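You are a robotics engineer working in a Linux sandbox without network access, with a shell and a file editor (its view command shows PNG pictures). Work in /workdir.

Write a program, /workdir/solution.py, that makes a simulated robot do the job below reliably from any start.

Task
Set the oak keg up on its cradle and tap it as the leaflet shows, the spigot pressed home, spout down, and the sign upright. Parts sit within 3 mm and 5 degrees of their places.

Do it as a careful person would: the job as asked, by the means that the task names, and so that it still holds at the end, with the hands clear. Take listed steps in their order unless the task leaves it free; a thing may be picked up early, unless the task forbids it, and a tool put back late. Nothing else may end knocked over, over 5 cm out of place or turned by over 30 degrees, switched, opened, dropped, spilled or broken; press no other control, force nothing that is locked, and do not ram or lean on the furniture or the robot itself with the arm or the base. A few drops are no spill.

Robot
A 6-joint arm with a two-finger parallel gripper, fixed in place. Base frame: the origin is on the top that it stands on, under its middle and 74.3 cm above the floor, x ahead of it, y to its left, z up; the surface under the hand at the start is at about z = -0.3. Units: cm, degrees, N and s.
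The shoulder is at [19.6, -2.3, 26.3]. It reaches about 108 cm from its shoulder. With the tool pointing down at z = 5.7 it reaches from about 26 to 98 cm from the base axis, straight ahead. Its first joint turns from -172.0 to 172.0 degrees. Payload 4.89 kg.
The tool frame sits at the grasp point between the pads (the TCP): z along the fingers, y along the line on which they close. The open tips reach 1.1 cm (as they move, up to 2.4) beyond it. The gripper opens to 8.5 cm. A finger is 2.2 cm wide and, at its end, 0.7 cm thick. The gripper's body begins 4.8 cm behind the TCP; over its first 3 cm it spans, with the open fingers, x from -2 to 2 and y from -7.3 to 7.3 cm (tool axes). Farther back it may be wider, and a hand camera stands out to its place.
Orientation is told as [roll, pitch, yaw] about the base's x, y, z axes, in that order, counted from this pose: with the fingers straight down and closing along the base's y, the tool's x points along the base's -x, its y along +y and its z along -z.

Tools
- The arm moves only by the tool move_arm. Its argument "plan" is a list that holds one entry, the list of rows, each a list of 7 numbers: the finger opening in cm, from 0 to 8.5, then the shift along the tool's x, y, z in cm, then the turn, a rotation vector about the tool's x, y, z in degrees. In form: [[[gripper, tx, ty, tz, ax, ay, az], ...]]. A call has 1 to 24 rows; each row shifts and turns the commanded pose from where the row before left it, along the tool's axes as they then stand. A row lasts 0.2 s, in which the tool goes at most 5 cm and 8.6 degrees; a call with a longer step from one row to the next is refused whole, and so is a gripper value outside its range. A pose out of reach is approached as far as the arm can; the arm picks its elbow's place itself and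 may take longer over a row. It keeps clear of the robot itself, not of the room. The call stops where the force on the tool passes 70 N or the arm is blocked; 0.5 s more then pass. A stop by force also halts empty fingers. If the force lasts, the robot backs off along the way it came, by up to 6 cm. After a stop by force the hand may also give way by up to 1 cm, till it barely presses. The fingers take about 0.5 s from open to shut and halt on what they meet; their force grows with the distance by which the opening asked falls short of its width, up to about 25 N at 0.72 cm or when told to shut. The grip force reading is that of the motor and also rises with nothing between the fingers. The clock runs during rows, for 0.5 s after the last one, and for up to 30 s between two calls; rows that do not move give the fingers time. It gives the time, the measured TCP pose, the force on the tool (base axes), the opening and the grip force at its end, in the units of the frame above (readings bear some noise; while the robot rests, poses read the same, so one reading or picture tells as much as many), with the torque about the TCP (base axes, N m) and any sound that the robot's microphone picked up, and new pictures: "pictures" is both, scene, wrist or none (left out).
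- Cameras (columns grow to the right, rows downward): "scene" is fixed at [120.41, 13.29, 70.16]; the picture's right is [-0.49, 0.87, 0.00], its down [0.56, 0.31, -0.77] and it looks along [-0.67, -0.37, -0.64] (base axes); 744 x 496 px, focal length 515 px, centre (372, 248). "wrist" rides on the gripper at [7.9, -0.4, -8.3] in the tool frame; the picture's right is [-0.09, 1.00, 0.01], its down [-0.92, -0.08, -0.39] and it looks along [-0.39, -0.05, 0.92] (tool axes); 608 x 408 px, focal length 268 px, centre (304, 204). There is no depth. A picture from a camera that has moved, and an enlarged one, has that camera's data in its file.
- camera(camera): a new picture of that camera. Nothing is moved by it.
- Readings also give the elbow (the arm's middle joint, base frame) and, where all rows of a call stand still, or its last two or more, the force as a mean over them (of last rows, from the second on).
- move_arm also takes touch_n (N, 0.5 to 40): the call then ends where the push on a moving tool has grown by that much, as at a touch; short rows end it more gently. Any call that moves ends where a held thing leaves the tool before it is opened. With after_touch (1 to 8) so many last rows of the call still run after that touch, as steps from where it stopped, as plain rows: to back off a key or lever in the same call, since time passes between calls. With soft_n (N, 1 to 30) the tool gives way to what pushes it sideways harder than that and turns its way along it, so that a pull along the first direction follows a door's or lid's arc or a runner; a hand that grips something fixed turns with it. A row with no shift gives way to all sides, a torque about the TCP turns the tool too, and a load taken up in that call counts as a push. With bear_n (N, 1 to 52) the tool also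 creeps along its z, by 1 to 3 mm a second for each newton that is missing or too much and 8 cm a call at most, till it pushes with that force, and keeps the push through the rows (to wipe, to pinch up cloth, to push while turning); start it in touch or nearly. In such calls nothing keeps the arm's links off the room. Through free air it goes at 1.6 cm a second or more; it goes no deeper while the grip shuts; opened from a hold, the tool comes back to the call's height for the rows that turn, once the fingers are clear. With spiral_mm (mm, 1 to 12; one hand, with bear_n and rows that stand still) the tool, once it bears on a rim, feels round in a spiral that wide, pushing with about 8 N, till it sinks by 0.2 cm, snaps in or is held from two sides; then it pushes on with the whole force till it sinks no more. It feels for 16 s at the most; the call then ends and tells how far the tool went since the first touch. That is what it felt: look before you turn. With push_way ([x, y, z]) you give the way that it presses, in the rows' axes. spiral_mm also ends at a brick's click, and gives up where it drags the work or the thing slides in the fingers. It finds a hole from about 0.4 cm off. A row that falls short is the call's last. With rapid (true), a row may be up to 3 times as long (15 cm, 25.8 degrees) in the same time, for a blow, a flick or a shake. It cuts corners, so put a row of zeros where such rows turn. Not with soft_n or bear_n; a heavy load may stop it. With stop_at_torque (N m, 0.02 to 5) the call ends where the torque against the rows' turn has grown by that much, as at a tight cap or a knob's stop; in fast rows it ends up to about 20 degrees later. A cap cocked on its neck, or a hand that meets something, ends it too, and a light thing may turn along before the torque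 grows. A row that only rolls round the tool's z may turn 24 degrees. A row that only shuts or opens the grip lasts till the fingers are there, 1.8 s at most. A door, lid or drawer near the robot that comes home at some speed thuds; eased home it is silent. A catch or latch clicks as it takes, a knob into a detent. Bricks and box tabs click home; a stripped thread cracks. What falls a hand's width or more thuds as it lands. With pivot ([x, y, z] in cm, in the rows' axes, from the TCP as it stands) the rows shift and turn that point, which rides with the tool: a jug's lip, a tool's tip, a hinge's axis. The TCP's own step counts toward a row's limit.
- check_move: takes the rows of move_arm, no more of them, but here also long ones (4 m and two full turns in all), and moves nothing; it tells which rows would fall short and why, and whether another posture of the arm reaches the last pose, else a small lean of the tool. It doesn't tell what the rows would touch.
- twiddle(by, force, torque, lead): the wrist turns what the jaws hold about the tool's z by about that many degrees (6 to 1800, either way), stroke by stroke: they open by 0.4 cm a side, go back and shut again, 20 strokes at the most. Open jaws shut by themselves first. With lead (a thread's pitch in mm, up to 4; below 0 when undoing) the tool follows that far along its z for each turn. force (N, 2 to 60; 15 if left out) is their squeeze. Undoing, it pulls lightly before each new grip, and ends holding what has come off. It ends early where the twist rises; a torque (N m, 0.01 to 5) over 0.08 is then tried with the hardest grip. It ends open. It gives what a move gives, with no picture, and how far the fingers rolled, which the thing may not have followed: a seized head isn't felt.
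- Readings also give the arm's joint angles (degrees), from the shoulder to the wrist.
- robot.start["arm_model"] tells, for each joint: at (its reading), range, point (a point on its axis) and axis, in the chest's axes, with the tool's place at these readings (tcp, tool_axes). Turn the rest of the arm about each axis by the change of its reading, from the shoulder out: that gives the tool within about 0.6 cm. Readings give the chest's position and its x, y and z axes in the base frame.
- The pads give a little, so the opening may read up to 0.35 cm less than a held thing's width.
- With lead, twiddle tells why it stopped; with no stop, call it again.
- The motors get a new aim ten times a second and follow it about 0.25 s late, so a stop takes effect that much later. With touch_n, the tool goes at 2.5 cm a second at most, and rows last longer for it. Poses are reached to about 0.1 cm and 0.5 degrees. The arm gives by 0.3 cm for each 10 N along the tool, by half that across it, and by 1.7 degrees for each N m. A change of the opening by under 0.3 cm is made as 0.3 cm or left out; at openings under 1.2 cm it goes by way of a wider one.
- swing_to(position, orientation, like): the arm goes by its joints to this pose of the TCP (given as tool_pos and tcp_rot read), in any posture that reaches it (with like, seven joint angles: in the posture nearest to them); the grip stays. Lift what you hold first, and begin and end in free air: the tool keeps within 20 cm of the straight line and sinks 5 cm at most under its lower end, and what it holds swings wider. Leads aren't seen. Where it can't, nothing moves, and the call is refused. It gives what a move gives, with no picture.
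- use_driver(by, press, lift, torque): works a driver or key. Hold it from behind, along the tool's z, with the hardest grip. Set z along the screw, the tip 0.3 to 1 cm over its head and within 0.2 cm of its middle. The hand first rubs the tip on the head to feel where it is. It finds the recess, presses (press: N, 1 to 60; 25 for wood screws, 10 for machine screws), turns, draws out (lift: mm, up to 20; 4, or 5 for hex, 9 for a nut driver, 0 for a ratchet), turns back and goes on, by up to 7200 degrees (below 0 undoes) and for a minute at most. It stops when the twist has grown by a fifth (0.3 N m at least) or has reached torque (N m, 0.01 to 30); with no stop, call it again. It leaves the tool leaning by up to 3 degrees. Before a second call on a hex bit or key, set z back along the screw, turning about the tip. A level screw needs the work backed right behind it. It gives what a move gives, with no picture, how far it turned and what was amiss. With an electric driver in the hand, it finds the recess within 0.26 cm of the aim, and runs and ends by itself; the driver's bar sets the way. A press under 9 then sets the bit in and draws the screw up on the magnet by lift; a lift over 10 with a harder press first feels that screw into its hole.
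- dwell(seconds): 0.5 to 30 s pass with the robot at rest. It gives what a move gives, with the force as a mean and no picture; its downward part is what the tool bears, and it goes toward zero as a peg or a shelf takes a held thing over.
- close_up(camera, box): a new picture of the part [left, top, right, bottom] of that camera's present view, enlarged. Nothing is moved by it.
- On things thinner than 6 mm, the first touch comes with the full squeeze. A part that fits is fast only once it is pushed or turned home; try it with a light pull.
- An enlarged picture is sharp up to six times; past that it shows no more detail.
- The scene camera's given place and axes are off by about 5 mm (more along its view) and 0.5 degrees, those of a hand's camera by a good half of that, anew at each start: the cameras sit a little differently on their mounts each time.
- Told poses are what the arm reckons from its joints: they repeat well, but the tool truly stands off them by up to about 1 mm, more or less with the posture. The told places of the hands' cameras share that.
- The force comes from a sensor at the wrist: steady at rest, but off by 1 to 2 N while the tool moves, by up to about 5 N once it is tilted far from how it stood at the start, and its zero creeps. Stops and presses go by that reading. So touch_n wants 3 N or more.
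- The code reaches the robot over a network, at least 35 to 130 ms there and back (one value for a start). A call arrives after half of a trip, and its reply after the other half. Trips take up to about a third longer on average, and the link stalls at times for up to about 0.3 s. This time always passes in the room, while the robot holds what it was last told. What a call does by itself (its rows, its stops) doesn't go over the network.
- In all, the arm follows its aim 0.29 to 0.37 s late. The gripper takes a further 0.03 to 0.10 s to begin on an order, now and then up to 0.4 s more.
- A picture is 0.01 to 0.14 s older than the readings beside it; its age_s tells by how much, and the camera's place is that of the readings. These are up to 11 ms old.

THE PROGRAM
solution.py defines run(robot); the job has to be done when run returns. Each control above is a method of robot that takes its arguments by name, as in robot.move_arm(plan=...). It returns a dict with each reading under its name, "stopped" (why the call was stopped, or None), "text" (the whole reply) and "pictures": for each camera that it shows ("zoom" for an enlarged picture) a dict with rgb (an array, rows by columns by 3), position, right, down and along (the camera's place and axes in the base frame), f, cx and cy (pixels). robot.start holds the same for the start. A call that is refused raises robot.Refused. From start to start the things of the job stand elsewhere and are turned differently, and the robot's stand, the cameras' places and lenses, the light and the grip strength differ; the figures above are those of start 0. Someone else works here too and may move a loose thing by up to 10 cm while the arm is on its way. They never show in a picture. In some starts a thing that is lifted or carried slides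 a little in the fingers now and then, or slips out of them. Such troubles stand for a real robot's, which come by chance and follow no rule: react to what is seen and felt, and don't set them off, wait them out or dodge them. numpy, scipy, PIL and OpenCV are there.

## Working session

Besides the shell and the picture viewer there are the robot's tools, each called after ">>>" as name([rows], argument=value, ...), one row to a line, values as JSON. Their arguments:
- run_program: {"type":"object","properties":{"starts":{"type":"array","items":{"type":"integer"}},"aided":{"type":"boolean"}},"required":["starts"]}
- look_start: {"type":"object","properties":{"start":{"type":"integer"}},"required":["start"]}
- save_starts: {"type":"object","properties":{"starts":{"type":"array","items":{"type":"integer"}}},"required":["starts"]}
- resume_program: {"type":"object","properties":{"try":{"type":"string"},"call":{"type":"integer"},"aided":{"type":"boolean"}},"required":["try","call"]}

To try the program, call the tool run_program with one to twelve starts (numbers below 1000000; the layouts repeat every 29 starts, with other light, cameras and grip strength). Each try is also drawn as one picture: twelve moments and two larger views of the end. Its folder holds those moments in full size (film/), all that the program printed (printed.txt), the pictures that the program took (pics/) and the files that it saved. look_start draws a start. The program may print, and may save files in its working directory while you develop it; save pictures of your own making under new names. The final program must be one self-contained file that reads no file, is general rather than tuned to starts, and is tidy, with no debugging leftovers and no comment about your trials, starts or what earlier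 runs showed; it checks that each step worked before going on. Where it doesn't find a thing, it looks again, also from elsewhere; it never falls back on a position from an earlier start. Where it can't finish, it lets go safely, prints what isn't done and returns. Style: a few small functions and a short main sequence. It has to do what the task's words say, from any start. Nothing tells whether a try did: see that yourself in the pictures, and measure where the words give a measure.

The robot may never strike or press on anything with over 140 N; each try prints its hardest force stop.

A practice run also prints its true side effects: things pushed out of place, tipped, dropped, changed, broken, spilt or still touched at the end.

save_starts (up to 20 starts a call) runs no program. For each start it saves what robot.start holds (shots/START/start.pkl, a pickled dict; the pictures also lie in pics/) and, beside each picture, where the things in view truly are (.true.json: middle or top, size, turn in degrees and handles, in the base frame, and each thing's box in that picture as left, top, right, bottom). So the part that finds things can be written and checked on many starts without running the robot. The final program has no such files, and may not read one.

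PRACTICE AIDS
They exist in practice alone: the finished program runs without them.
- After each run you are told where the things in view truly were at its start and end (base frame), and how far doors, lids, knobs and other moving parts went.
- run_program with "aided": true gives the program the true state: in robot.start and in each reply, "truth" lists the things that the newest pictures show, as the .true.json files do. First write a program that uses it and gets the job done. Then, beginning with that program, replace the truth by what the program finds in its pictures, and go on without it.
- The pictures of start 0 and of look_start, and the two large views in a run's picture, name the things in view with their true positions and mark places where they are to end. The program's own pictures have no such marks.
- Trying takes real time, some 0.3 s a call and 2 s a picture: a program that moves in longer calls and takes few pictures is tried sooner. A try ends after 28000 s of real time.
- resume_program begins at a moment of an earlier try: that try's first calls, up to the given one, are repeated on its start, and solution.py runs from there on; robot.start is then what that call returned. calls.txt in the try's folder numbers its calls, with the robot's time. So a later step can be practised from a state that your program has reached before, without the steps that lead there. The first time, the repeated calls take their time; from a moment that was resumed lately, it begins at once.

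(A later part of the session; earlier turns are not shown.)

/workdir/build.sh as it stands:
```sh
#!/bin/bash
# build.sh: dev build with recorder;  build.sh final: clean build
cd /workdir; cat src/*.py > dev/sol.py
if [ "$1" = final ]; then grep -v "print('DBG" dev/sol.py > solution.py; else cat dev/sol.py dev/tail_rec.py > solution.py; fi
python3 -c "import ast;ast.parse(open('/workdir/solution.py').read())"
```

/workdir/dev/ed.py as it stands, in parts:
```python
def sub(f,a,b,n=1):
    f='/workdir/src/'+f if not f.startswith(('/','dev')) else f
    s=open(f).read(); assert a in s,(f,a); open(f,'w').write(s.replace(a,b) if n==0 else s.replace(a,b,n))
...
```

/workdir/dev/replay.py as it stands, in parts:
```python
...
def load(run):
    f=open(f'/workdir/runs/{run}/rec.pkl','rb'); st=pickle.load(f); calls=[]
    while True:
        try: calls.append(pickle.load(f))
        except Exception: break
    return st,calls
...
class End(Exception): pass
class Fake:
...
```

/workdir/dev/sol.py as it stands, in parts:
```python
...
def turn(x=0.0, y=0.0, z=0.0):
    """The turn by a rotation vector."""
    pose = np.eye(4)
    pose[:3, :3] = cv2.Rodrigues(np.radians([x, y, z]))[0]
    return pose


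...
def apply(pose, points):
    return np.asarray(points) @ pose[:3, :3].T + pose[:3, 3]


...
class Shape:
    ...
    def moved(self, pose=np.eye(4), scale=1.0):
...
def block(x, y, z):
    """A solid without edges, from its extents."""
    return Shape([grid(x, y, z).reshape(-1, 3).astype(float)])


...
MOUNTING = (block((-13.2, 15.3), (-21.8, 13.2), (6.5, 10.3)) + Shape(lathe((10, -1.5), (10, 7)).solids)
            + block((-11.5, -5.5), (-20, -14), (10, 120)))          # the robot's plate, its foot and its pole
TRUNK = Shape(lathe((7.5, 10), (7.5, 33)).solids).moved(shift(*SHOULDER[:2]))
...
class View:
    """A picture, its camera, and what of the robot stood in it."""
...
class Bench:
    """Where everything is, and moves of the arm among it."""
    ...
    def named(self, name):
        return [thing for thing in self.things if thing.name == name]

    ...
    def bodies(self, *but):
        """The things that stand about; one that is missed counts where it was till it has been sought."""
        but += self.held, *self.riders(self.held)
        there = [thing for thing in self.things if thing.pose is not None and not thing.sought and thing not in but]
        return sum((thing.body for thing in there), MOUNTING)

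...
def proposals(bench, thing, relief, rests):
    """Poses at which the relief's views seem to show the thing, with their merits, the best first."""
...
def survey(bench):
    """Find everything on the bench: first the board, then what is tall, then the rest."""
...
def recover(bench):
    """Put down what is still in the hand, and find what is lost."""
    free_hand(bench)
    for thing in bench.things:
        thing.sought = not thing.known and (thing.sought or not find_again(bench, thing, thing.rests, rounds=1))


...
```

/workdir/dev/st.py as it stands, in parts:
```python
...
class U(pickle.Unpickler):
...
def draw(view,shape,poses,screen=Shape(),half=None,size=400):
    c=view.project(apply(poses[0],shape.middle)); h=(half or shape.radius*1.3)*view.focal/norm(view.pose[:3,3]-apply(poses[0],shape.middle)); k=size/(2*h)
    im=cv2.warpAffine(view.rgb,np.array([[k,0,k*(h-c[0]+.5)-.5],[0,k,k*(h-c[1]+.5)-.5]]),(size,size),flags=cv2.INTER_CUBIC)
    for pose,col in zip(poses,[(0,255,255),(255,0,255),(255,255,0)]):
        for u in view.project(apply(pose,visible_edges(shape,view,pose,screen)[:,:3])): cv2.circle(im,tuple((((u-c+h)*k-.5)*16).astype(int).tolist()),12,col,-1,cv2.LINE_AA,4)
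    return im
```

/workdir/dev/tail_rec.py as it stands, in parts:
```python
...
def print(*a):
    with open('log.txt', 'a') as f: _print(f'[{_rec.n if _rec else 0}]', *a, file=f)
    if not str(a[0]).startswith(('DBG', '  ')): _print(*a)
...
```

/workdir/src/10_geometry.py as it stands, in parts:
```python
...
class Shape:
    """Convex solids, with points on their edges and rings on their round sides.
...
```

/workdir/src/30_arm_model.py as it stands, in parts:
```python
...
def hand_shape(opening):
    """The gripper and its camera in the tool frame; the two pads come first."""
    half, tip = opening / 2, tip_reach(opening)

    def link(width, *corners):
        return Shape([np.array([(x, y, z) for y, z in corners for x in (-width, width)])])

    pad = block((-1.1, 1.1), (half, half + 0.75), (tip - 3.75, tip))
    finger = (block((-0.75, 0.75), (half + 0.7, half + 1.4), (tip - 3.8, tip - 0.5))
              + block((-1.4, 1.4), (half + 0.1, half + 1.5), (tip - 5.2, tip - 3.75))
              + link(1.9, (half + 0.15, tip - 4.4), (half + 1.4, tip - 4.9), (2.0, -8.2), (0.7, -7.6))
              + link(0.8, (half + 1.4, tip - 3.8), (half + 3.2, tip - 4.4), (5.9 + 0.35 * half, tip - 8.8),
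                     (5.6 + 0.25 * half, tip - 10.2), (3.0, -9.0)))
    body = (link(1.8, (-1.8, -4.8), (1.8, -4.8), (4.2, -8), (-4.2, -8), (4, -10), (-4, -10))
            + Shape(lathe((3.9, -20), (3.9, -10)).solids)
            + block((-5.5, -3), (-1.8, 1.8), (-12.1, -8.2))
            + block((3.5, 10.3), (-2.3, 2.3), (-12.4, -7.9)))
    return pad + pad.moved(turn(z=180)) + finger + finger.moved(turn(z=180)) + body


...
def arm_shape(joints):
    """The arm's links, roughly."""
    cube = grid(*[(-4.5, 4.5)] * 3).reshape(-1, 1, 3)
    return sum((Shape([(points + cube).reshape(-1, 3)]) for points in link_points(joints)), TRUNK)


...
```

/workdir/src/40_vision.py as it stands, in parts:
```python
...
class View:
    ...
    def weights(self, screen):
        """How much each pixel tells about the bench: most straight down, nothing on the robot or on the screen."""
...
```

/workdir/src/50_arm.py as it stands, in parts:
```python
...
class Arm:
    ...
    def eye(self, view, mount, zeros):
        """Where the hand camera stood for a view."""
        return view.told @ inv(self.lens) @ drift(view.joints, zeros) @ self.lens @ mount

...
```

```bash
cd /workdir && sed -n '/^class Relief/,/^def tumbled/p' src/40_vision.py; cat > tmp/f2.py <<'EOF'
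from st import *
sol.print=lambda *a:None
F=Fake('068_start5083'); b=Bench(F)
fd=sol.find
def hook(bench,thing,relief,rests):
    if thing.name=='rail' and len(bench.named('rail'))==2:
        bench.arm.robot=None; pickle.dump((bench,thing,relief.views),open('tmp/r.pkl','wb'))
        print([(round(m,3),apply(p,thing.shape.middle).round(1)) for m,p in proposals(bench,thing,relief,rests)[:8]])
        ims=[]
        for v in relief.views[:12]:
            w=v.weights(MOUNTING+TRUNK); im=v.rgb.copy(); im[w==0]=im[w==0]//2+[100,0,0]; ims.append(cv2.resize(im,(400,268)))
        cv2.imwrite('tmp/a.png',np.vstack([np.hstack(ims[i:i+4]) for i in (0,4,8)])[...,::-1]); raise End()
    return fd(bench,thing,relief,rests)
sol.find=hook
try: survey(b)
except End as e: print('end',e)
EOF
./P tmp/f2.py
```

```text
class Relief:
    """The level and upright edges on which several views agree, at each height over a patch of the bench."""

    def __init__(self, views, frame, half_x, half_y, pitch, screen=Shape()):
        self.views, self.pitch, self.corner = views, pitch, frame @ shift(-half_x, -half_y)
        self.size = round(2 * half_x / pitch), round(2 * half_y / pitch)
        self.layers, self.sources = {}, []
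        for view in views:
            zoom = pitch * view.focal / (inv(frame) @ view.pose)[2, 3]
            tones = cv2.GaussianBlur(view.tones, (0, 0), np.clip(0.35 * zoom, 0.1, 5))
            self.sources.append((view, np.dstack([tones, view.weights(screen) * np.float32(min(zoom, 2) / 1.5)])))

    def layer(self, level):
        if level not in self.layers:
            self.layers[level] = self.compute_layer(level)
        return self.layers[level]

    def compute_layer(self, level):
        total = np.zeros((3, *self.size[::-1]), np.float32)
        count = np.full((2, *self.size[::-1]), 0.5, np.float32)
        for view, image in self.sources:
            plane = inv(view.pose) @ self.corner @ shift(z=level * self.pitch)
            lens = np.array([[view.focal, 0, view.centre[0] - 0.5], [0, view.focal, view.centre[1] - 0.5], [0, 0, 1]])
            image = cv2.warpPerspective(image, lens @ plane[:3, [0, 1, 3]] * [self.pitch, self.pitch, 1], self.size,
                                        flags=cv2.INTER_LINEAR | cv2.WARP_INVERSE_MAP)
            left, top, width, height = cv2.boundingRect((image[..., 3] > 0).astype(np.uint8))
            if width and height:
                rows, columns = slice(top, top + height), slice(left, left + width)
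                weight = image[rows, columns, 3]
                a, b = cv2.split(squared_gradient(image[rows, columns, :3], 0.9))
                gain = weight / (cv2.magnitude(a, b) + 10)
                eye = (inv(plane)[:3, 3] / self.pitch).astype(np.float32)
                y, x = (np.float32(axis) - at for axis, at in zip(np.ogrid[rows, columns], eye[1::-1]))
                aslant = 1 / (x * x + y * y + 0.1 * eye[2] ** 2)
                total[:, rows, columns] += gain * [a, b, aslant * (a * (y * y - x * x) - 2 * b * x * y)]
                count[:, rows, columns] += weight, weight * aslant * (x * x + y * y)
        return total / count[[0, 0, 1]]

    def match(self, edges):
        """How well edge points suit the layers, for every shift of them."""
        total = np.zeros(self.size[::-1], np.float32)
        height, width = total.shape
        places = (edges[:, :3] / self.pitch).round().astype(int)
        for (x, y, level), weights in zip(places, np.c_[-doubled(edges[:, 3:5]), edges[:, 5] ** 8]):
            part = total[max(-y, 0):height - max(y, 0), max(-x, 0):width - max(x, 0)]
            for image, weight in zip(self.layer(level), weights):
                if abs(weight) > 0.1 and abs(x) < width and abs(y) < height:
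                    cv2.scaleAdd(image[max(y, 0):height + min(y, 0), max(x, 0):width + min(x, 0)], weight, part, part)
        return total / len(edges)

    def footprint(self, shape):
        mask = np.zeros(self.size[::-1], np.uint8)
        for solid in shape.moved(inv(self.corner), 1 / self.pitch).solids:
            cv2.fillConvexPoly(mask, cv2.convexHull(solid[:, :2].round().astype(np.int32)), 1)
        return mask > 0

    def candidates(self, shape, rest, yaws, count, where=True):
        """The likeliest poses, with scores, of a shape that lies as rest tells, shifted and turned on the patch."""
        lying = shape.moved(rest)
        sky = lying.middle + [0, 0, 1000]
        edges = lying.outline(sky)
        edges = edges[~lying.hides(sky, edges[:, :3] + [0, 0, 0.9], 0.05)]
        edges = np.r_[edges, lying.edges[(np.abs(lying.edges[:, 5]) > 0.95) & (lying.edges[:, 2] > 1.5)]]
        edges = edges[::len(edges) // 100 + 1]
        best = np.full(self.size[::-1], -1, np.float32)
        best_yaw = np.zeros_like(best)
        for yaw in yaws:
            score = self.match(Shape(edges=edges).moved(turn(z=yaw)).edges)
            length = (turn(z=yaw)[1::-1, 0] * (np.ptp(edges[:, 0]) + 0.5) / self.pitch).round().astype(int)
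            runs_on = np.minimum(np.roll(score, length, (0, 1)), np.roll(score, -length, (0, 1)))
            score -= 0.8 * np.maximum(runs_on, 0)       # a long line is no part
            best_yaw[score > best] = yaw
            best = np.maximum(best, score)
        peaks = np.argwhere((best == maximum_filter(best * where, 7)) & (best > 0.1))
        peaks = sorted(map(tuple, peaks), key=lambda peak: -best[peak])[:count]
        return [(best[y, x], self.corner @ shift(x * self.pitch, y * self.pitch) @ turn(z=best_yaw[y, x]) @ rest)
                for y, x in peaks]


def suitability(shape, volume, pitch, turns, middles):
    """How well the shape's outline from above suits a stack of layers, for many attitudes and places of its middle."""
    axes = np.float32(turns.as_matrix())
    edges = shape.outlines[(axes[:, 2] @ SIDES.T).argmax(1)]
    edges = (edges.reshape(len(axes), -1, 3) @ axes.swapaxes(1, 2)).reshape(edges.shape)
    points = edges[..., :3] + np.float32(middles[:, None])
    cells = np.ravel_multi_index((points / pitch + 0.5).astype(np.int32).T, volume.shape[:3], mode='clip').T
    shown = volume.reshape(-1, 3)[cells]
    suits = shown[..., 2] * edges[..., 5] ** 8 - (shown[..., :2] * doubled(edges[..., 3:5])).sum(2)
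    return suits.mean(1) + np.minimum(points[..., 2].min(1), 0)


def fittest(scores, middles, count):
    """The numbers of the best candidates; each further one at the same spot counts less."""
    order = np.argsort(-scores)[:2000]
    crowd = np.tril(distance_matrix(middles[order], middles[order]) < 2).sum(1)
    return order[np.argsort(0.08 * np.log(crowd) - scores[order])[:count]]


def tumbled(shape, relief):
[(np.float64(0.018), array([ 39.4, -28. ,   1.8])), (np.float64(0.018), array([ 39.5, -28.4,   1.7])), (np.float64(0.009), array([ 63.7, -41.5,   1.7])), (np.float64(0.009), array([ 63.4, -41.4,   1.7])), (np.float64(0.008), array([45.9, -8.6,  0.8])), (np.float64(0.008), array([46.2, -7.8,  1.7])), (np.float64(0.007), array([51.3,  4.2,  1.7])), (np.float64(0.007), array([51.1,  4.6,  1.7]))]
end 
```

View /workdir/tmp/a.png

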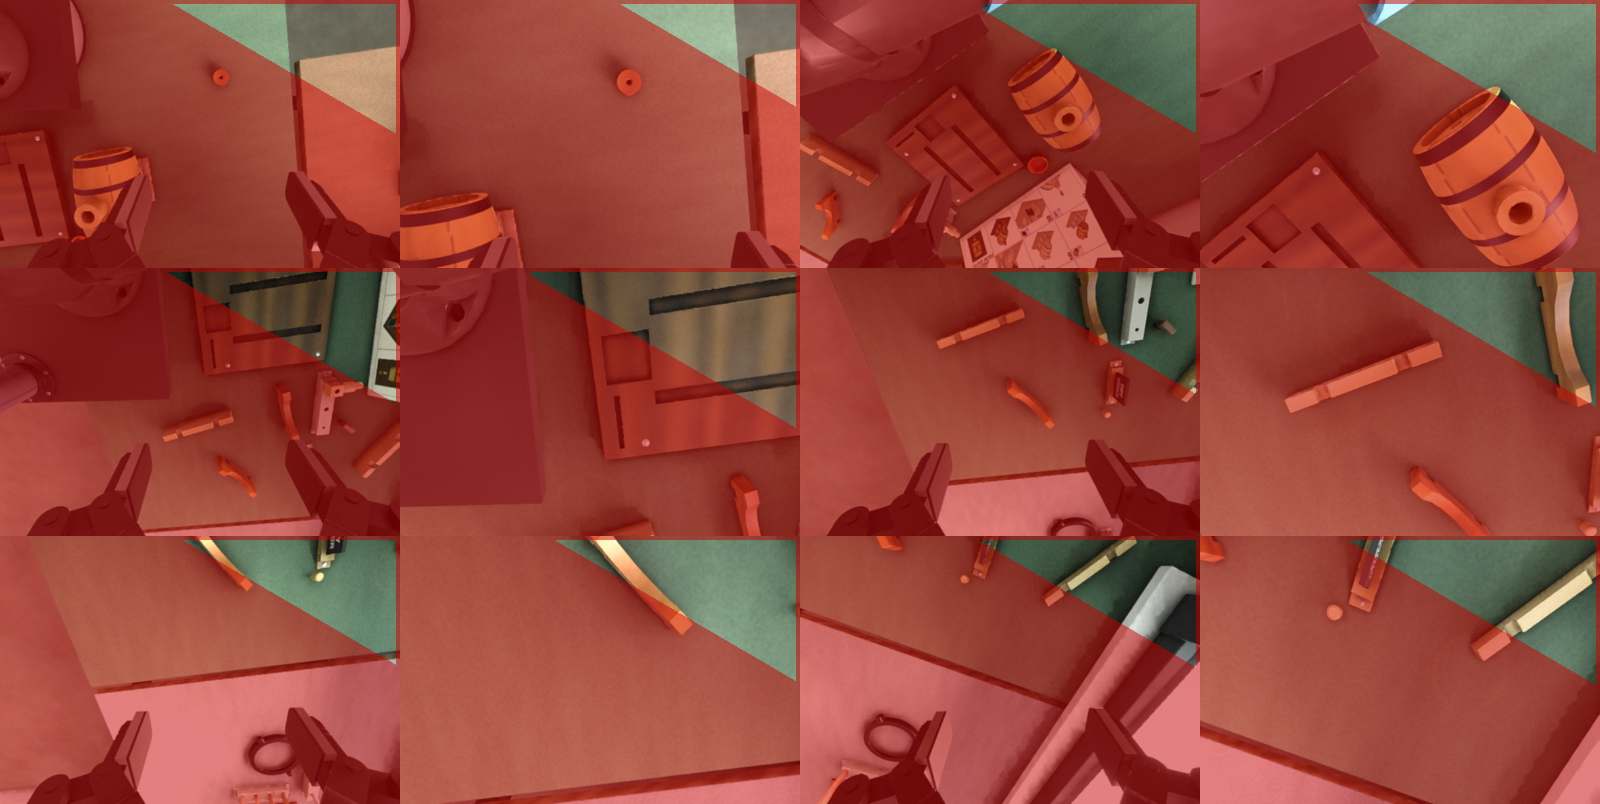

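```bash
cd /workdir && sed -n '/    def hides/,/^def /p' src/10_geometry.py; cat > tmp/f3.py <<'EOF'
from st import *
b,thing,views=U(open('tmp/r.pkl','rb')).load()
v=views[6]; full=v.robot_shape
for i,s in enumerate(full.solids):
    v.robot_shape=Shape([s]); print(i,round(float((v.weights(Shape())==0).mean()),2),end='; ')
print('lens',(b.arm.lens@b.arm.mounts['wrist'])[:3,3],b.arm.lens[:3,3])
EOF
./P tmp/f3.py; grep -h "DBG calib 8" runs/0[56]*/log.txt | sed 's/[][]/ /g' | awk '{print $12}' | sort -n | tr '\n' ' '; grep -n "hand_shape" src/*.py | cut -c1-140
```

```text
    def hides(self, eye, points, margin=-0.03):
        """Which of the points cannot be seen from the eye."""
        hidden = np.zeros(len(points), bool)
        for faces in self.faces:
            at_eye = faces[:, :3] @ eye + faces[:, 3] - margin
            if at_eye.max() < 0:
                continue
            rate = (points - eye) @ faces[:, :3].T + 1e-12
            crossing = -at_eye / rate
            hidden |= np.where(rate < 0, crossing, 0).max(1) < np.where(rate > 0, crossing, 1).min(1)
        return hidden

    def outline(self, eye):
        """The edge points, sides of round things included, that the eye can see."""
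        centre, axis, radius, slope = np.split(self.rings, [3, 6, 7], axis=1)
        height = ((eye - centre) * axis).sum(1, keepdims=True)
        toward = eye - centre - height * axis
        reach = norm(toward, axis=1, keepdims=True) + 1e-9
        cos = (radius + slope * height) / reach
        found = [self.edges]
        for side in 1, -1:
            out = (cos * toward + side * np.sqrt(np.abs(1 - cos ** 2)) * np.cross(axis, toward)) / reach
            found.append(np.c_[centre + radius * out, axis + slope * out][np.abs(cos[:, 0]) < 0.9])
        found = np.concatenate(found)
        sight = found[:, :3] - eye
        found = found[norm(np.cross(sight, found[:, 3:]), axis=1) > 0.25 * norm(sight, axis=1)]
        return found[~self.hides(eye, found[:, :3])]


def lines(corners, closed=True, pitch=0.25):
0 0.08; 1 0.08; 2 0.07; 3 0.08; 4 0.07; 5 0.07; 6 0.07; 7 0.07; 8 0.07; 9 0.07; 10 0.06; 11 0.05; 12 0.05; 13 0.88; lens [ 8.62 -0.88 -9.16] [ 8.24 -0.77 -8.46]
-0.794 -0.758 -0.51 -0.45 -0.345 -0.309 -0.3 -0.281 -0.275 -0.214 -0.188 -0.174 -0.142 -0.121 -0.117 -0.112 -0.086 -0.056 -0.054 -0.043 -0.04 -0.038 -0.034 -0.004 0.007 0.039 0.068 0.084 0.158 0.162 0.186 0.235 0.243 0.27 0.271 0.271 0.288 0.32 0.376 0.389 0.416 0.462 0.473 0.512 0.516 0.606 0.611 0.641 0.644 src/30_arm_model.py:19:def hand_shape(opening):
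src/30_arm_model.py:99:    hand = apply(tool, hand_shape(round(opening, 1)).skin)
src/50_arm.py:108:        hand, mount = hand_shape(round(self.width, 1)).moved(self.tool), self.mounts[camera]
src/75_planning.py:41:    hand, skin = hand_shape(round(hold.grip.width + 0.25, 1)), apply(hold.pose, thing.shape.skin)
src/75_planning.py:74:    lowest = (tools[:, 2, :3] @ hand_shape(round(width, 1)).corners.T).min(1) + tools[:, 2, 3] - bench.level
```

```bash
cd /workdir && cat > tmp/e_h.py <<'EOF'
from ed import *
sub('30_arm_model.py','''def hand_shape(opening):
    """The gripper and its camera in the tool frame; the two pads come first."""''','''def gripper_shape(opening):
    """The gripper in the tool frame."""''')
sub('30_arm_model.py','''            + block((-5.5, -3), (-1.8, 1.8), (-12.1, -8.2))
            + block((3.5, 10.3), (-2.3, 2.3), (-12.4, -7.9)))
    return pad + pad.moved(turn(z=180)) + finger + finger.moved(turn(z=180)) + body
''','''            + block((-5.5, -3), (-1.8, 1.8), (-12.1, -8.2)))
    return pad + pad.moved(turn(z=180)) + finger + finger.moved(turn(z=180)) + body


@lru_cache(maxsize=None)
def hand_shape(opening):
    """The gripper and its camera's housing."""
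    return gripper_shape(opening) + block((3.5, 10.3), (-2.3, 2.3), (-12.4, -7.9))
''')
sub('50_arm.py','''        hand, mount = hand_shape(round(self.width, 1)).moved(self.tool), self.mounts[camera]
        view = View(picture, self.told_joints, hand if camera == 'wrist' else hand + arm_shape(self.joints))
        view.pose = self.eye(view, mount, self.zeros) if camera == 'wrist' else view.told @ mount
        return view
''','''        opening, mount = round(self.width, 1), self.mounts[camera]
        if camera == 'wrist':
            view = View(picture, self.told_joints, gripper_shape(opening).moved(self.tool))
            view.pose = self.eye(view, mount, self.zeros)
        else:
            view = View(picture, self.told_joints, hand_shape(opening).moved(self.tool) + arm_shape(self.joints))
            view.pose = view.told @ mount
        return view
''')
EOF
./P tmp/e_h.py && ./build.sh && ./P tmp/f2.py; grep -n "solids\[" src/*.py | cut -c1-120
```

```text
[(np.float64(0.373), array([ 19.5, -32.5,   1.7])), (np.float64(0.373), array([ 19.6, -32.5,   1.7])), (np.float64(0.077), array([ 20.9, -32.1,   1.7])), (np.float64(0.077), array([ 21. , -32.1,   1.7])), (np.float64(0.063), array([ 15. , -33.9,   1.8])), (np.float64(0.063), array([ 15.1, -33.9,   1.7])), (np.float64(0.029), array([ 19. , -31.1,   2. ])), (np.float64(0.029), array([ 19. , -30.9,   1.7]))]
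end 
src/70_finding.py:194:    neck, screen = NECK.moved(scale=bench.scale) + Shape(keg.shape.solids[:1]), bench.bodies(keg)
```

>>> run_program(starts=[5104,5105,5106,5107,5108,5109], aided=true)

```text
start 5104: the program ran to its end; ended at 1235 s after 783 calls; force stops 0; side effects: none; picture: runs/069_start5104/film.png
truly, at the start (base frame, cm): cradle rail middle [23.4, -49.8, 1.6], turned 59.0 degrees; cradle saddle middle [18.6, -18.8, 2.3], turned -62.0 degrees; cradle rail middle [34.0, -26.3, 1.6], turned -143.0 degrees; cradle saddle middle [7.3, -24.0, 2.3], turned -20.0 degrees; small oak keg middle [79.3, -26.1, 7.2], turned -178.0 degrees; spigot handle middle [57.8, -40.7, 1.6], turned -175.0 degrees; wooden bung middle [47.2, -20.4, 2.4], turned 95.0 degrees; vent peg middle [78.7, -8.1, 1.3], turned -97.0 degrees; copper drip dish middle [92.8, -23.4, 0.8], turned 66.0 degrees; chalk sign middle [16.3, -39.0, 2.7], turned -178.0 degrees; wooden spigot middle [38.1, -42.1, 2.6], turned -178.0 degrees
truly, at the end (base frame, cm): cradle rail middle [50.2, -28.4, 2.3], turned 93.0 degrees; cradle saddle middle [54.6, -32.4, 4.1], turned 3.0 degrees; cradle rail middle [58.6, -28.0, 2.3], turned -87.0 degrees; cradle saddle middle [54.2, -24.0, 4.1], turned -177.0 degrees; small oak keg middle [54.4, -28.2, 10.9], turned -177.0 degrees; spigot handle middle [54.0, -17.7, 8.8], turned 2.0 degrees; wooden bung middle [54.5, -28.1, 17.9], turned -34.0 degrees; vent peg middle [54.5, -28.1, 19.2], turned 170.0 degrees; copper drip dish middle [54.0, -17.7, 1.6], turned -120.0 degrees; chalk sign middle [47.6, -16.5, 3.0], turned -178.0 degrees; wooden spigot middle [54.1, -19.8, 6.7], turned -177.0 degrees
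the saddle has slipped out
the saddle has slipped out
there is no way to the saddle
the peg has slipped out
The keg is set up and tapped.
real 1150 s, robot 954 s, cpu 163

start 5105: the program ran to its end; ended at 883 s after 613 calls; force stops 0; side effects: none; picture: runs/069_start5105/film.png
truly, at the start (base frame, cm): cradle rail middle [32.8, -59.1, 1.1], turned -2.0 degrees; cradle saddle middle [27.9, -82.6, 1.9], turned -115.0 degrees; cradle rail middle [34.7, -67.5, 1.1], turned 4.0 degrees; cradle saddle middle [34.4, -92.0, 1.9], turned 79.0 degrees; small oak keg middle [34.0, -18.2, 7.1], turned -87.0 degrees; spigot handle middle [49.7, -37.9, 1.2], turned -83.0 degrees; wooden bung middle [49.8, 2.4, 0.4], turned -115.0 degrees; vent peg middle [22.0, -61.5, 0.8], turned 169.0 degrees; copper drip dish middle [40.4, -6.2, 0.3], turned 33.0 degrees; chalk sign middle [47.1, -81.2, 2.3], turned -87.0 degrees; wooden spigot middle [50.3, -59.1, 2.3], turned -87.0 degrees; keg leaflet middle [65.9, -33.1, 11.5], turned -79.0 degrees
truly, at the end (base frame, cm): cradle rail middle [36.1, -38.8, 1.9], turned 3.0 degrees; cradle saddle middle [40.8, -43.0, 3.8], turned 93.0 degrees; cradle rail middle [36.5, -47.7, 1.9], turned 3.0 degrees; cradle saddle middle [31.8, -43.5, 3.8], turned 93.0 degrees; small oak keg middle [36.3, -43.2, 11.1], turned -87.0 degrees; spigot handle middle [25.2, -43.8, 8.9], turned 92.0 degrees; wooden bung middle [36.3, -43.3, 18.5], turned -170.0 degrees; vent peg middle [36.4, -43.3, 19.9], turned 35.0 degrees; copper drip dish middle [25.0, -43.6, 1.1], turned 179.0 degrees; chalk sign middle [23.9, -50.4, 2.7], turned -88.0 degrees; wooden spigot middle [27.4, -43.7, 6.6], turned -87.0 degrees
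The keg is set up and tapped.
real 808 s, robot 691 s, cpu 81

start 5106: the program ran to its end; ended at 869 s after 622 calls; force stops 0; side effects: none; picture: runs/069_start5106/film.png
truly, at the start (base frame, cm): cradle rail middle [55.0, -42.7, 1.0], turned -128.0 degrees; cradle saddle middle [72.7, -32.3, 1.7], turned 9.0 degrees; cradle rail middle [93.8, -21.7, 1.0], turned 74.0 degrees; cradle saddle middle [90.9, -44.2, 1.7], turned 155.0 degrees; small oak keg middle [41.0, 2.9, 6.8], turned -46.0 degrees; spigot handle middle [83.0, -31.1, 1.0], turned -2.0 degrees; wooden bung middle [42.1, -12.2, 0.3], turned -32.0 degrees; vent peg middle [57.6, -31.7, 0.7], turned 10.0 degrees; copper drip dish middle [37.0, 20.7, 0.2], turned 115.0 degrees; chalk sign middle [92.4, -35.7, 2.1], turned -46.0 degrees; wooden spigot middle [80.2, -17.1, 2.1], turned -46.0 degrees; keg leaflet middle [78.6, 8.2, 11.4], turned -47.0 degrees
truly, at the end (base frame, cm): cradle rail middle [62.1, -17.5, 1.7], turned -136.0 degrees; cradle saddle middle [62.3, -11.3, 3.6], turned -46.0 degrees; cradle rail middle [56.1, -11.2, 1.7], turned 44.0 degrees; cradle saddle middle [56.0, -17.4, 3.6], turned 134.0 degrees; small oak keg middle [59.2, -14.3, 10.7], turned -46.0 degrees; spigot handle middle [51.4, -21.9, 8.5], turned 133.0 degrees; wooden bung middle [59.2, -14.4, 18.0], turned -22.0 degrees; vent peg middle [59.2, -14.4, 19.3], turned 92.0 degrees; copper drip dish middle [51.2, -22.0, 1.0], turned 95.0 degrees; chalk sign middle [54.8, -27.8, 2.5], turned 134.0 degrees; wooden spigot middle [52.9, -20.4, 6.2], turned -46.0 degrees; keg leaflet middle [78.6, 8.2, 11.4], turned -47.0 degrees
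The keg is set up and tapped.
real 797 s, robot 673 s, cpu 82

start 5107: the program ran to its end; ended at 1040 s after 687 calls; force stops 0; side effects: none; picture: runs/069_start5107/film.png
truly, at the start (base frame, cm): cradle rail middle [7.5, 54.0, 1.6], turned -96.0 degrees; cradle saddle middle [13.2, 20.4, 2.3], turned 71.0 degrees; cradle rail middle [50.9, 12.6, 1.6], turned 124.0 degrees; cradle saddle middle [23.5, -3.0, 2.3], turned 136.0 degrees; small oak keg middle [21.7, 71.4, 7.3], turned -83.0 degrees; spigot handle middle [26.3, 11.6, 1.6], turned 61.0 degrees; wooden bung middle [37.3, 96.2, 0.9], turned -30.0 degrees; vent peg middle [31.5, 34.3, 1.3], turned 126.0 degrees; copper drip dish middle [5.0, 66.3, 0.8], turned 128.0 degrees; chalk sign middle [39.0, 9.5, 2.7], turned -83.0 degrees; wooden spigot middle [40.6, 31.4, 2.7], turned -83.0 degrees
truly, at the end (base frame, cm): cradle rail middle [26.0, 42.5, 2.3], turned -173.0 degrees; cradle saddle middle [21.3, 46.3, 4.1], turned 97.0 degrees; cradle rail middle [25.0, 50.9, 2.3], turned -173.0 degrees; cradle saddle middle [29.7, 47.2, 4.1], turned -83.0 degrees; small oak keg middle [25.5, 46.8, 10.9], turned -84.0 degrees; spigot handle middle [15.1, 45.6, 8.9], turned -83.0 degrees; wooden bung middle [25.5, 46.8, 18.0], turned -109.0 degrees; vent peg middle [25.5, 46.9, 19.3], turned -125.0 degrees; copper drip dish middle [15.2, 45.5, 1.6], turned 173.0 degrees; chalk sign middle [14.4, 39.0, 3.0], turned 96.0 degrees; wooden spigot middle [17.1, 45.8, 6.7], turned -84.0 degrees
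the fingers did not get the dish
the sign is not where it was
The keg is set up and tapped.
real 944 s, robot 796 s, cpu 110

start 5108: the program ran to its end; ended at 2691 s after 1719 calls; force stops 0; side effects: none; picture: runs/069_start5108/film.png
truly, at the start (base frame, cm): cradle rail middle [40.2, 2.6, 1.3], turned 84.0 degrees; cradle saddle middle [27.4, -29.1, 2.0], turned -179.0 degrees; cradle rail middle [32.7, -45.9, 1.3], turned -3.0 degrees; cradle saddle middle [31.6, -13.5, 2.0], turned -175.0 degrees; small oak keg middle [78.0, -16.6, 7.0], turned -173.0 degrees; spigot handle middle [48.5, -17.0, 2.1], turned 70.0 degrees; wooden bung middle [103.6, -20.1, 0.7], turned 76.0 degrees; vent peg middle [39.8, -21.7, 1.0], turned -76.0 degrees; copper drip dish middle [90.7, -27.7, 0.6], turned -51.0 degrees; chalk sign middle [16.2, -34.5, 2.4], turned -173.0 degrees; wooden spigot middle [38.2, -35.9, 2.4], turned -173.0 degrees
truly, at the end (base frame, cm): cradle rail middle [71.9, -0.2, 1.3], turned -173.0 degrees; cradle saddle middle [27.4, -29.1, 2.0], turned -179.0 degrees; cradle rail middle [57.4, -20.1, 2.1], turned -83.0 degrees; cradle saddle middle [31.6, -13.5, 2.0], turned -175.0 degrees; small oak keg middle [78.0, -16.6, 7.0], turned -173.0 degrees; spigot handle middle [47.7, -14.7, 1.8], turned 70.0 degrees; wooden bung middle [103.6, -20.1, 0.7], turned 76.0 degrees; vent peg middle [39.8, -21.7, 1.0], turned -76.0 degrees; copper drip dish middle [90.7, -27.7, 0.6], turned -51.0 degrees; chalk sign middle [16.2, -34.5, 2.4], turned -173.0 degrees; wooden spigot middle [38.2, -35.9, 2.4], turned -173.0 degrees; lock pin middle [-35.0, -44.2, 2.7], turned -150.0 degrees
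the rail did not go in
the rail did not go in
the rail did not go in
the rail did not go in
the rail did not go in
the rail did not go in
the rail did not go in
the rail did not go in
the rail did not go in
real 1886 s, robot 1470 s, cpu 382

start 5109: the program ran to its end; ended at 510 s after 344 calls; force stops 0; side effects: none; picture: runs/069_start5109/film.png
truly, at the start (base frame, cm): cradle rail middle [63.0, -9.6, 1.1], turned -125.0 degrees; cradle saddle middle [54.9, -58.7, 1.9], turned 86.0 degrees; cradle rail middle [52.8, -27.7, 1.1], turned 134.0 degrees; cradle saddle middle [30.0, -26.8, 1.9], turned -4.0 degrees; small oak keg middle [105.2, -25.5, 7.0], turned -178.0 degrees; spigot handle middle [44.8, -41.6, 1.2], turned 90.0 degrees; wooden bung middle [88.1, -4.3, 0.5], turned -31.0 degrees; vent peg middle [67.7, -36.9, 0.9], turned 44.0 degrees; chalk sign middle [42.1, -37.9, 2.3], turned -178.0 degrees; wooden spigot middle [64.0, -41.3, 2.2], turned -178.0 degrees
truly, at the end (base frame, cm): cradle rail middle [84.6, -27.3, 1.9], turned -88.0 degrees; cradle saddle middle [80.1, -23.2, 3.8], turned 2.0 degrees; cradle rail middle [75.9, -27.6, 1.9], turned 92.0 degrees; cradle saddle middle [80.4, -31.8, 3.8], turned -178.0 degrees; small oak keg middle [105.2, -25.5, 7.0], turned -178.0 degrees; spigot handle middle [44.8, -41.6, 1.2], turned 90.0 degrees; wooden bung middle [88.1, -4.3, 0.5], turned -31.0 degrees; vent peg middle [67.7, -36.9, 0.9], turned 44.0 degrees; copper drip dish middle [107.1, -43.8, 0.4], turned 23.0 degrees; chalk sign middle [42.1, -37.9, 2.3], turned -178.0 degrees; wooden spigot middle [64.0, -41.3, 2.2], turned -178.0 degrees; keg leaflet middle [81.7, -57.4, 11.8], turned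 -170.0 degrees
the dish is not where it was
no grip takes the dish to its place
Not fitted: dish, keg, spigot, handle, bung, peg, sign
real 411 s, robot 302 s, cpu 73
```

```bash
cd /workdir && ./S 069
```

```text
## 069_start5104
keg.85 o.70 rac.9 rai.94 rai.93 sad.91 sad.84 sta.82 spi.96 sig.92 dis.95 o.80 bun.95 peg.95 han.95 sad.84 sad.89 peg.94 | hold min 0.68
170:rail 199:rail 229:rail 260:saddle spiral 295:saddle 
  307 STOP stopped in row 10: the held thing left the tool; the commanded po 
  307 the saddle has slipped out 336:saddle 
  350 STOP stopped in row 10: the held thing left the tool; the commanded po <thud> 
  350 the saddle has slipped out 380:saddle 
  380 there is no way to the saddle 380:saddle 416:dish 447:keg 478:spigot <snap> pull -0.38 pull -0.09 524:handle 573:bung 623:peg 
  638 STOP stopped in row 12: the held thing left the tool; the commanded po <thud> 
  638 the peg has slipped out 666:peg J 723:sign final saddle [-0.11 0.21 0.13] True 
  783 The keg is set up and tapped. 
  783 real 1150 s, robot 954 s, cpu 163
## 069_start5105
keg.82 o.3 rac.84 rai.84 rai.86 sad.89 sad.89 sta.8 spi.95 sig.89 dis.93 o.80 bun.94 peg.9 han.95 | hold min 0.65
168:rail 202:rail 233:saddle 265:saddle 296:dish 329:keg 359:spigot J <snap> pull -0.16 pull -0.09 404:handle J J 455:bung 502:peg 557:sign 
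  613 The keg is set up and tapped. 
  613 real 808 s, robot 691 s, cpu 81
## 069_start5106
keg.84 o.01 rac.87 rai.88 rai.86 sad.91 sad.95 sta.79 spi.95 sig.88 dis.91 o.80 bun.93 peg.9 han.94 | hold min 0.7
170:rail spiral 205:rail 236:saddle 267:saddle 302:dish 334:keg 365:spigot J <snap> pull -0.41 pull -0.11 412:handle 461:bung 508:peg 562:sign final keg [0.12 0.21 0.29] True 
  622 The keg is set up and tapped. 
  622 real 797 s, robot 673 s, cpu 82
## 069_start5107
keg.84 o.0 rac.94 rai.87 rai.91 sad.91 sad.92 sta.82 spi.94 sig.87 dis.94 o.64 bun.94 peg.92 han.83 dis.94 o.80 | hold min 0.7
174:rail spiral 209:rail 240:saddle 280:saddle 310:dish 
  319 the fingers did not get the dish 353:dish 386:keg 418:spigot J <snap> pull -0.47 pull -0.07 465:handle J 514:bung 561:peg 614:sign 
  619 the sign is not where it was 628:sign 
  687 The keg is set up and tapped. 
  687 real 944 s, robot 796 s, cpu 110
## 069_start5108
keg.82 o.01 rac.87 rai.89 rai.86 sad.9 sad.93 sta.84 spi.94 sig.9 dis.95 o.79 bun.94 peg.92 han.21 t.31 han.55 t.63 han t.62 han.23 t.79 han t.41 han t.41 han t.09 han.3 t.73 han.69 t.7 han.52 t.72 han t.74 han t.44 han t.0 han t.18 han.74 t.8 han t han0.03 han t.0 han t.0 han.24 t.01 han.49 t.43 han0.01 t.02 han0.02 t.05 han t.0 han t.49 han t.43 han t han t han t.49 han t.73 han t.51 | hold min 0.76
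201:rail spiral 236:rail 
  282 the rail did not go in 366:rail 
  414 the rail did not go in 543:rail 
  589 the rail did not go in 712:rail 
  760 the rail did not go in 879:rail 
  925 the rail did not go in 1009:rail 
  1055 the rail did not go in 1252:rail 
  1300 the rail did not go in 1421:rail 
  1467 the rail did not go in 1591:rail 
  1636 the rail did not go in 
  1719 real 1886 s, robot 1470 s, cpu 382
## 069_start5109
keg.84 o.0 rac.87 rai.88 rai.88 sad.93 sad.91 sta.9 spi.95 sig.91 dis.93 o.80 bun.95 peg.87 han.94 dis.91 o.78 | hold min 0.83
172:rail 205:rail spiral 237:saddle 270:saddle 301:dish 
  307 the dish is not where it was 342:dish 
  342 no grip takes the dish to its place final keg [1.05 25.35 1.64] True final spigot [-22.87 47.53 4.82] True final sign [-0.45 38.52 0.55] True final dish [-0.75 38.6 0.47] True final bung [-13.11 30.31 1.67] True final peg [-1.01 38.55 0.39] True final handle [-3.42 19.58 87.79] True 
  344 Not fitted: dish, keg, spigot, handle, bung, peg, sign 
  344 real 411 s, robot 302 s, cpu 73
```

```bash
cd /workdir && W=130 ./L 069_start5108 | grep -E "handle|did not|====|spiral" | head -48; sed -n "/^    'handle': Kind/,/^    '[a-gi-z]/p" src/20_kit.py; sed -n '/^def tumbled/,$p' src/40_vision.py
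cat > tmp/g1.py <<'EOF'
from st import *
sol.print=lambda *a:None
F=Fake('069_start5108'); b=Bench(F)
ex=sol.examine; out=[]
def hook(bench,thing,guesses,wide):
    r=ex(bench,thing,guesses,wide)
    if thing.name=='handle':
        rb=bench.arm.robot; bench.arm.robot=None
        for t in bench.things:
            for v in t.views+list(wide): v.__dict__.pop('gradient',None)
        pickle.dump((bench,thing,guesses,wide,r),open(f'tmp/ex_{F.n}.pkl','wb')); bench.arm.robot=rb
        print(F.n,r[0],[t for t in F.calls[F.n-1][2]['truth'] if 'handle' in t['name']][:1])
        out.append(np.hstack([draw(v,thing.shape,[r[1]],bench.bodies(thing),half=5,size=420) for v in thing.views]))
    return r
sol.examine=hook
F.calls=F.calls[:202]
try: survey(b); recover(b)
except End as e: print('end',e)
cv2.imwrite('tmp/a.png',np.vstack(out)[...,::-1])
EOF
./P tmp/g1.py
```

```text
[177] found handle [2] 0.21 [115.42 -4.48 1.54] 34.0
[177] tumbled handle 0.31 [114.12 -4.27 1.16] 8.9
[185] found handle [2] 0.55 [26.62 -63.52 1.41] 25.5
[185] tumbled handle 0.63 [24.81 -63.45 2.16] 25.4
[192] found handle [2] 0 [110.96 -53.12 1.44] 16.2
[192] tumbled handle 0.62 [108.41 -53.15 1.98] 17.0
[200] found handle [2] 0.23 [-3.76 -61.45 1.39] 0.1
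[200] tumbled handle 0.79 [-5.05 -63.9 1.25] 14.6
[201] ==== rail [-0.84 35.71 79.8]
[226] spiral [-0.19 -0.09 -0.04 -0.57 0.36 -0.25] [0.03 0.87 6.86]
[236] ==== rail [-0.77 25.37 13.45]
[282] the rail did not go in
[366] seen handle [0.14 0.77 7.22 0.1 11.25 -0.07] 0.82
[366] ==== rail [-0.84 31.17 89.95]
[414] the rail did not go in
[498] seen handle [0.04 -0.03 -0.19 2.06 -0.07 0.75] 0.11
[521] found handle [1] 0 [-4.99 -58.81 6.89] 7.9
[521] tumbled handle 0.41 [-5.83 -59.46 0.97] 8.8
[527] found handle [1] 0 [-5.13 -59.36 4.96] 6.7
[527] tumbled handle 0.41 [-5.78 -59.49 0.99] 10.9
[535] found handle [2] 0 [-4.77 -71.76 3.75] 17.7
[535] tumbled handle 0.09 [1.72 -71.78 1.74] 11.5
[543] found handle [2] 0.3 [-5.46 -61.33 1.89] 7.7
[543] tumbled handle 0.73 [-5.3 -60.47 1.85] 15.2
[543] ==== rail [-0.85 31.16 89.81]
[589] the rail did not go in
[672] seen handle [1.07 -0.07 -0.39 0.23 4.18 0.05] 0.75
[694] found handle [7] 0.69 [-5.26 -60.46 1.61] 15.3
[694] tumbled handle 0.7 [-5.24 -60.2 1.82] 14.9
[700] found handle [3] 0.52 [-5.29 -61.78 1.55] 11.7
[700] tumbled handle 0.72 [-5.4 -60.27 1.4] 15.8
[706] found handle [2] 0 [-4.74 -59.99 3.92] 5.3
[706] tumbled handle 0.74 [-5.15 -60.8 2.] 15.0
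[712] found handle [3] 0 [-6.47 -56.27 -1.18] 11.5
[712] tumbled handle 0.44 [-6.41 -48.92 2.25] 15.1
[712] ==== rail [-0.83 31.08 89.88]
[760] the rail did not go in
[845] seen handle [0.91 0.04 -0.48 1.35 2.47 0.16] 0.73
[867] found handle [7] 0 [-5.74 -60.83 -0.6] 11.1
[867] tumbled handle 0.0 [-5.87 -53.37 1.88] 8.3
[873] found handle [4] 0 [-6.33 -56.44 -0.72] 10.9
[873] tumbled handle 0.18 [-6.4 -50.04 1.2] 16.1
[879] found handle [2] 0.74 [-5.84 -56.16 2.11] 12.1
[879] tumbled handle 0.8 [-5.65 -58.68 1.49] 12.6
[879] ==== rail [-0.82 31.14 89.99]
[925] the rail did not go in
[1009] seen handle [0.29 -0.22 0.41 -3.03 -3.73 0.18] 0.84
[1009] ==== rail [-0.87 31.11 89.5]
    'handle': Kind(
        lathe((0.47, 0), (0.47, 1.77), rims=[0]) + lathe((0.8, 1.77), (0.8, 2.43), rims=[0, 1])
        + rounded_block((-1.695, 1.695), (-0.59, 0.59), (2.5, 4.1), 0.27), 180,
        [Grip(shift(z=3.3), 1.2, 0.6), Grip(shift(z=3.3) @ turn(z=90), 3.4, 1.0, 5), Grip(shift(z=2.05) @ ALONG_Y, 4.1, 0.4, MAKESHIFT)]
        + [Grip(shift(z=0.5) @ turn(z=yaw), 0.94, 0.3, MAKESHIFT) for yaw in (0, 90)],
        ((98, 0, 0), (0, 66, 0), ON_END, ON_HEAD, TOPPLING)),
    'bung': Kind(
def tumbled(shape, relief):
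    """The likeliest poses, with scores, of a shape that may lie any way: random ones, bred to suit the relief."""
    levels = range(int((6 + shape.radius) / relief.pitch))
    volume = np.array([relief.layer(level) for level in levels]).transpose(3, 2, 0, 1).copy()
    random, count, brood = np.random.default_rng(0), 40000, 30
    strength = norm(volume[..., :2], axis=3).astype(float) ** 6 + 1e-9
    cells = np.unravel_index(random.choice(strength.size, count, p=strength.ravel() / strength.sum()), strength.shape)
    turns = Rotation.random(count, random_state=0)
    middles = np.transpose(cells) * relief.pitch - turns.apply(random.choice(shape.skin, count) - shape.middle)
    scores, best = suitability(shape, volume, relief.pitch, turns, middles), np.arange(count)
    levers = np.sqrt((1 - np.eye(3)) @ np.ptp(shape.corners, axis=0) ** 2) / 2
    for keep in np.geomspace(400, 60, 30).astype(int):
        parents = np.repeat(best[fittest(scores[best], middles[best], keep)], brood)
        steps = random.normal(size=(keep * brood, 6)) * random.integers(2, size=(keep * brood, 6))
        steps *= np.tile(np.geomspace(0.02, 0.3 * shape.radius, brood) - 0.02, keep)[:, None]
        middles = middles[parents] + turns[parents].apply(steps[:, :3])
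        turns = turns[parents] * Rotation.from_rotvec(steps[:, 3:] / levers)
        scores = suitability(shape, volume, relief.pitch, turns, middles)
        best = scores.reshape(keep, brood).argmax(1) + brood * np.arange(keep)
    return [(scores[i], relief.corner @ shift(*middles[i]) @ turn(*turns[i].as_rotvec(degrees=True)) @ shift(*-shape.middle))
            for i in best]
177 0.21347941230637524 [{'name': 'spigot handle', 'centre': [48.5, -17.0, 2.1], 'size': [3.2, 1.5, 3.9], 'yaw': 70.0, 'tilt': 0, 'foot_top_z': [0.2, 4.0]}]
185 0.5513080971873464 [{'name': 'spigot handle', 'centre': [48.5, -17.0, 2.1], 'size': [3.2, 1.5, 3.9], 'yaw': 70.0, 'tilt': 0, 'foot_top_z': [0.2, 4.0]}]
192 0 [{'name': 'spigot handle', 'centre': [48.5, -17.0, 2.1], 'size': [3.2, 1.5, 3.9], 'yaw': 70.0, 'tilt': 0, 'foot_top_z': [0.2, 4.0]}]
200 0.792709088387869 [{'name': 'spigot handle', 'centre': [48.5, -17.0, 2.1], 'size': [3.2, 1.5, 3.9], 'yaw': 70.0, 'tilt': 0, 'foot_top_z': [0.2, 4.0]}]
```

View /workdir/tmp/a.png

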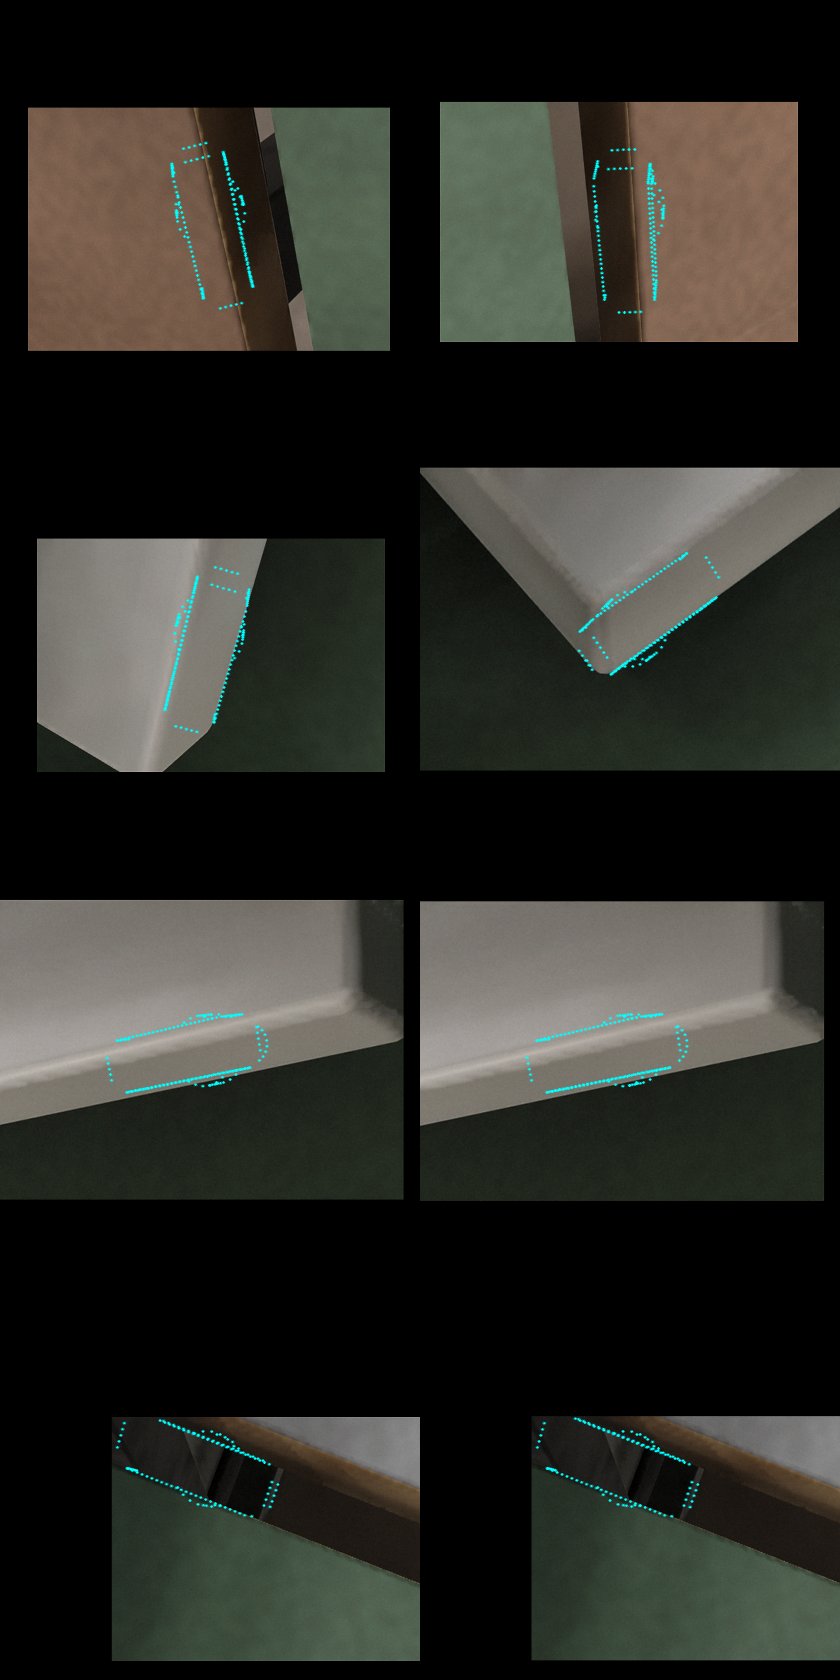

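>>> look_start(start=5108)

```text
time_s: 0.0
tool_pos: [52.31, 2.95, 25.41]
tcp_rot: [0.0, 0.0, 0.0]
wrist_force: [0.0, 0.0, 0.0]
torque: [0.0, 0.0, 0.0]
width: 8.53
finger_force: 0.0
joint angles: [-13.1, 0.4, 0.0, 118.9, 119.3, 90.0, -13.1]
elbow: [6.4, 0.6, 68.8]
chest position: [-0.0, -0.0, 26.3]
chest axes: [[1.0, 0.0, 0.0], [0.0, 1.0, 0.0], [0.0, 0.0, 1.0]]
pictures: runs/070_start5108/pics/000_scene.png, runs/070_start5108/pics/000_wrist.png
```

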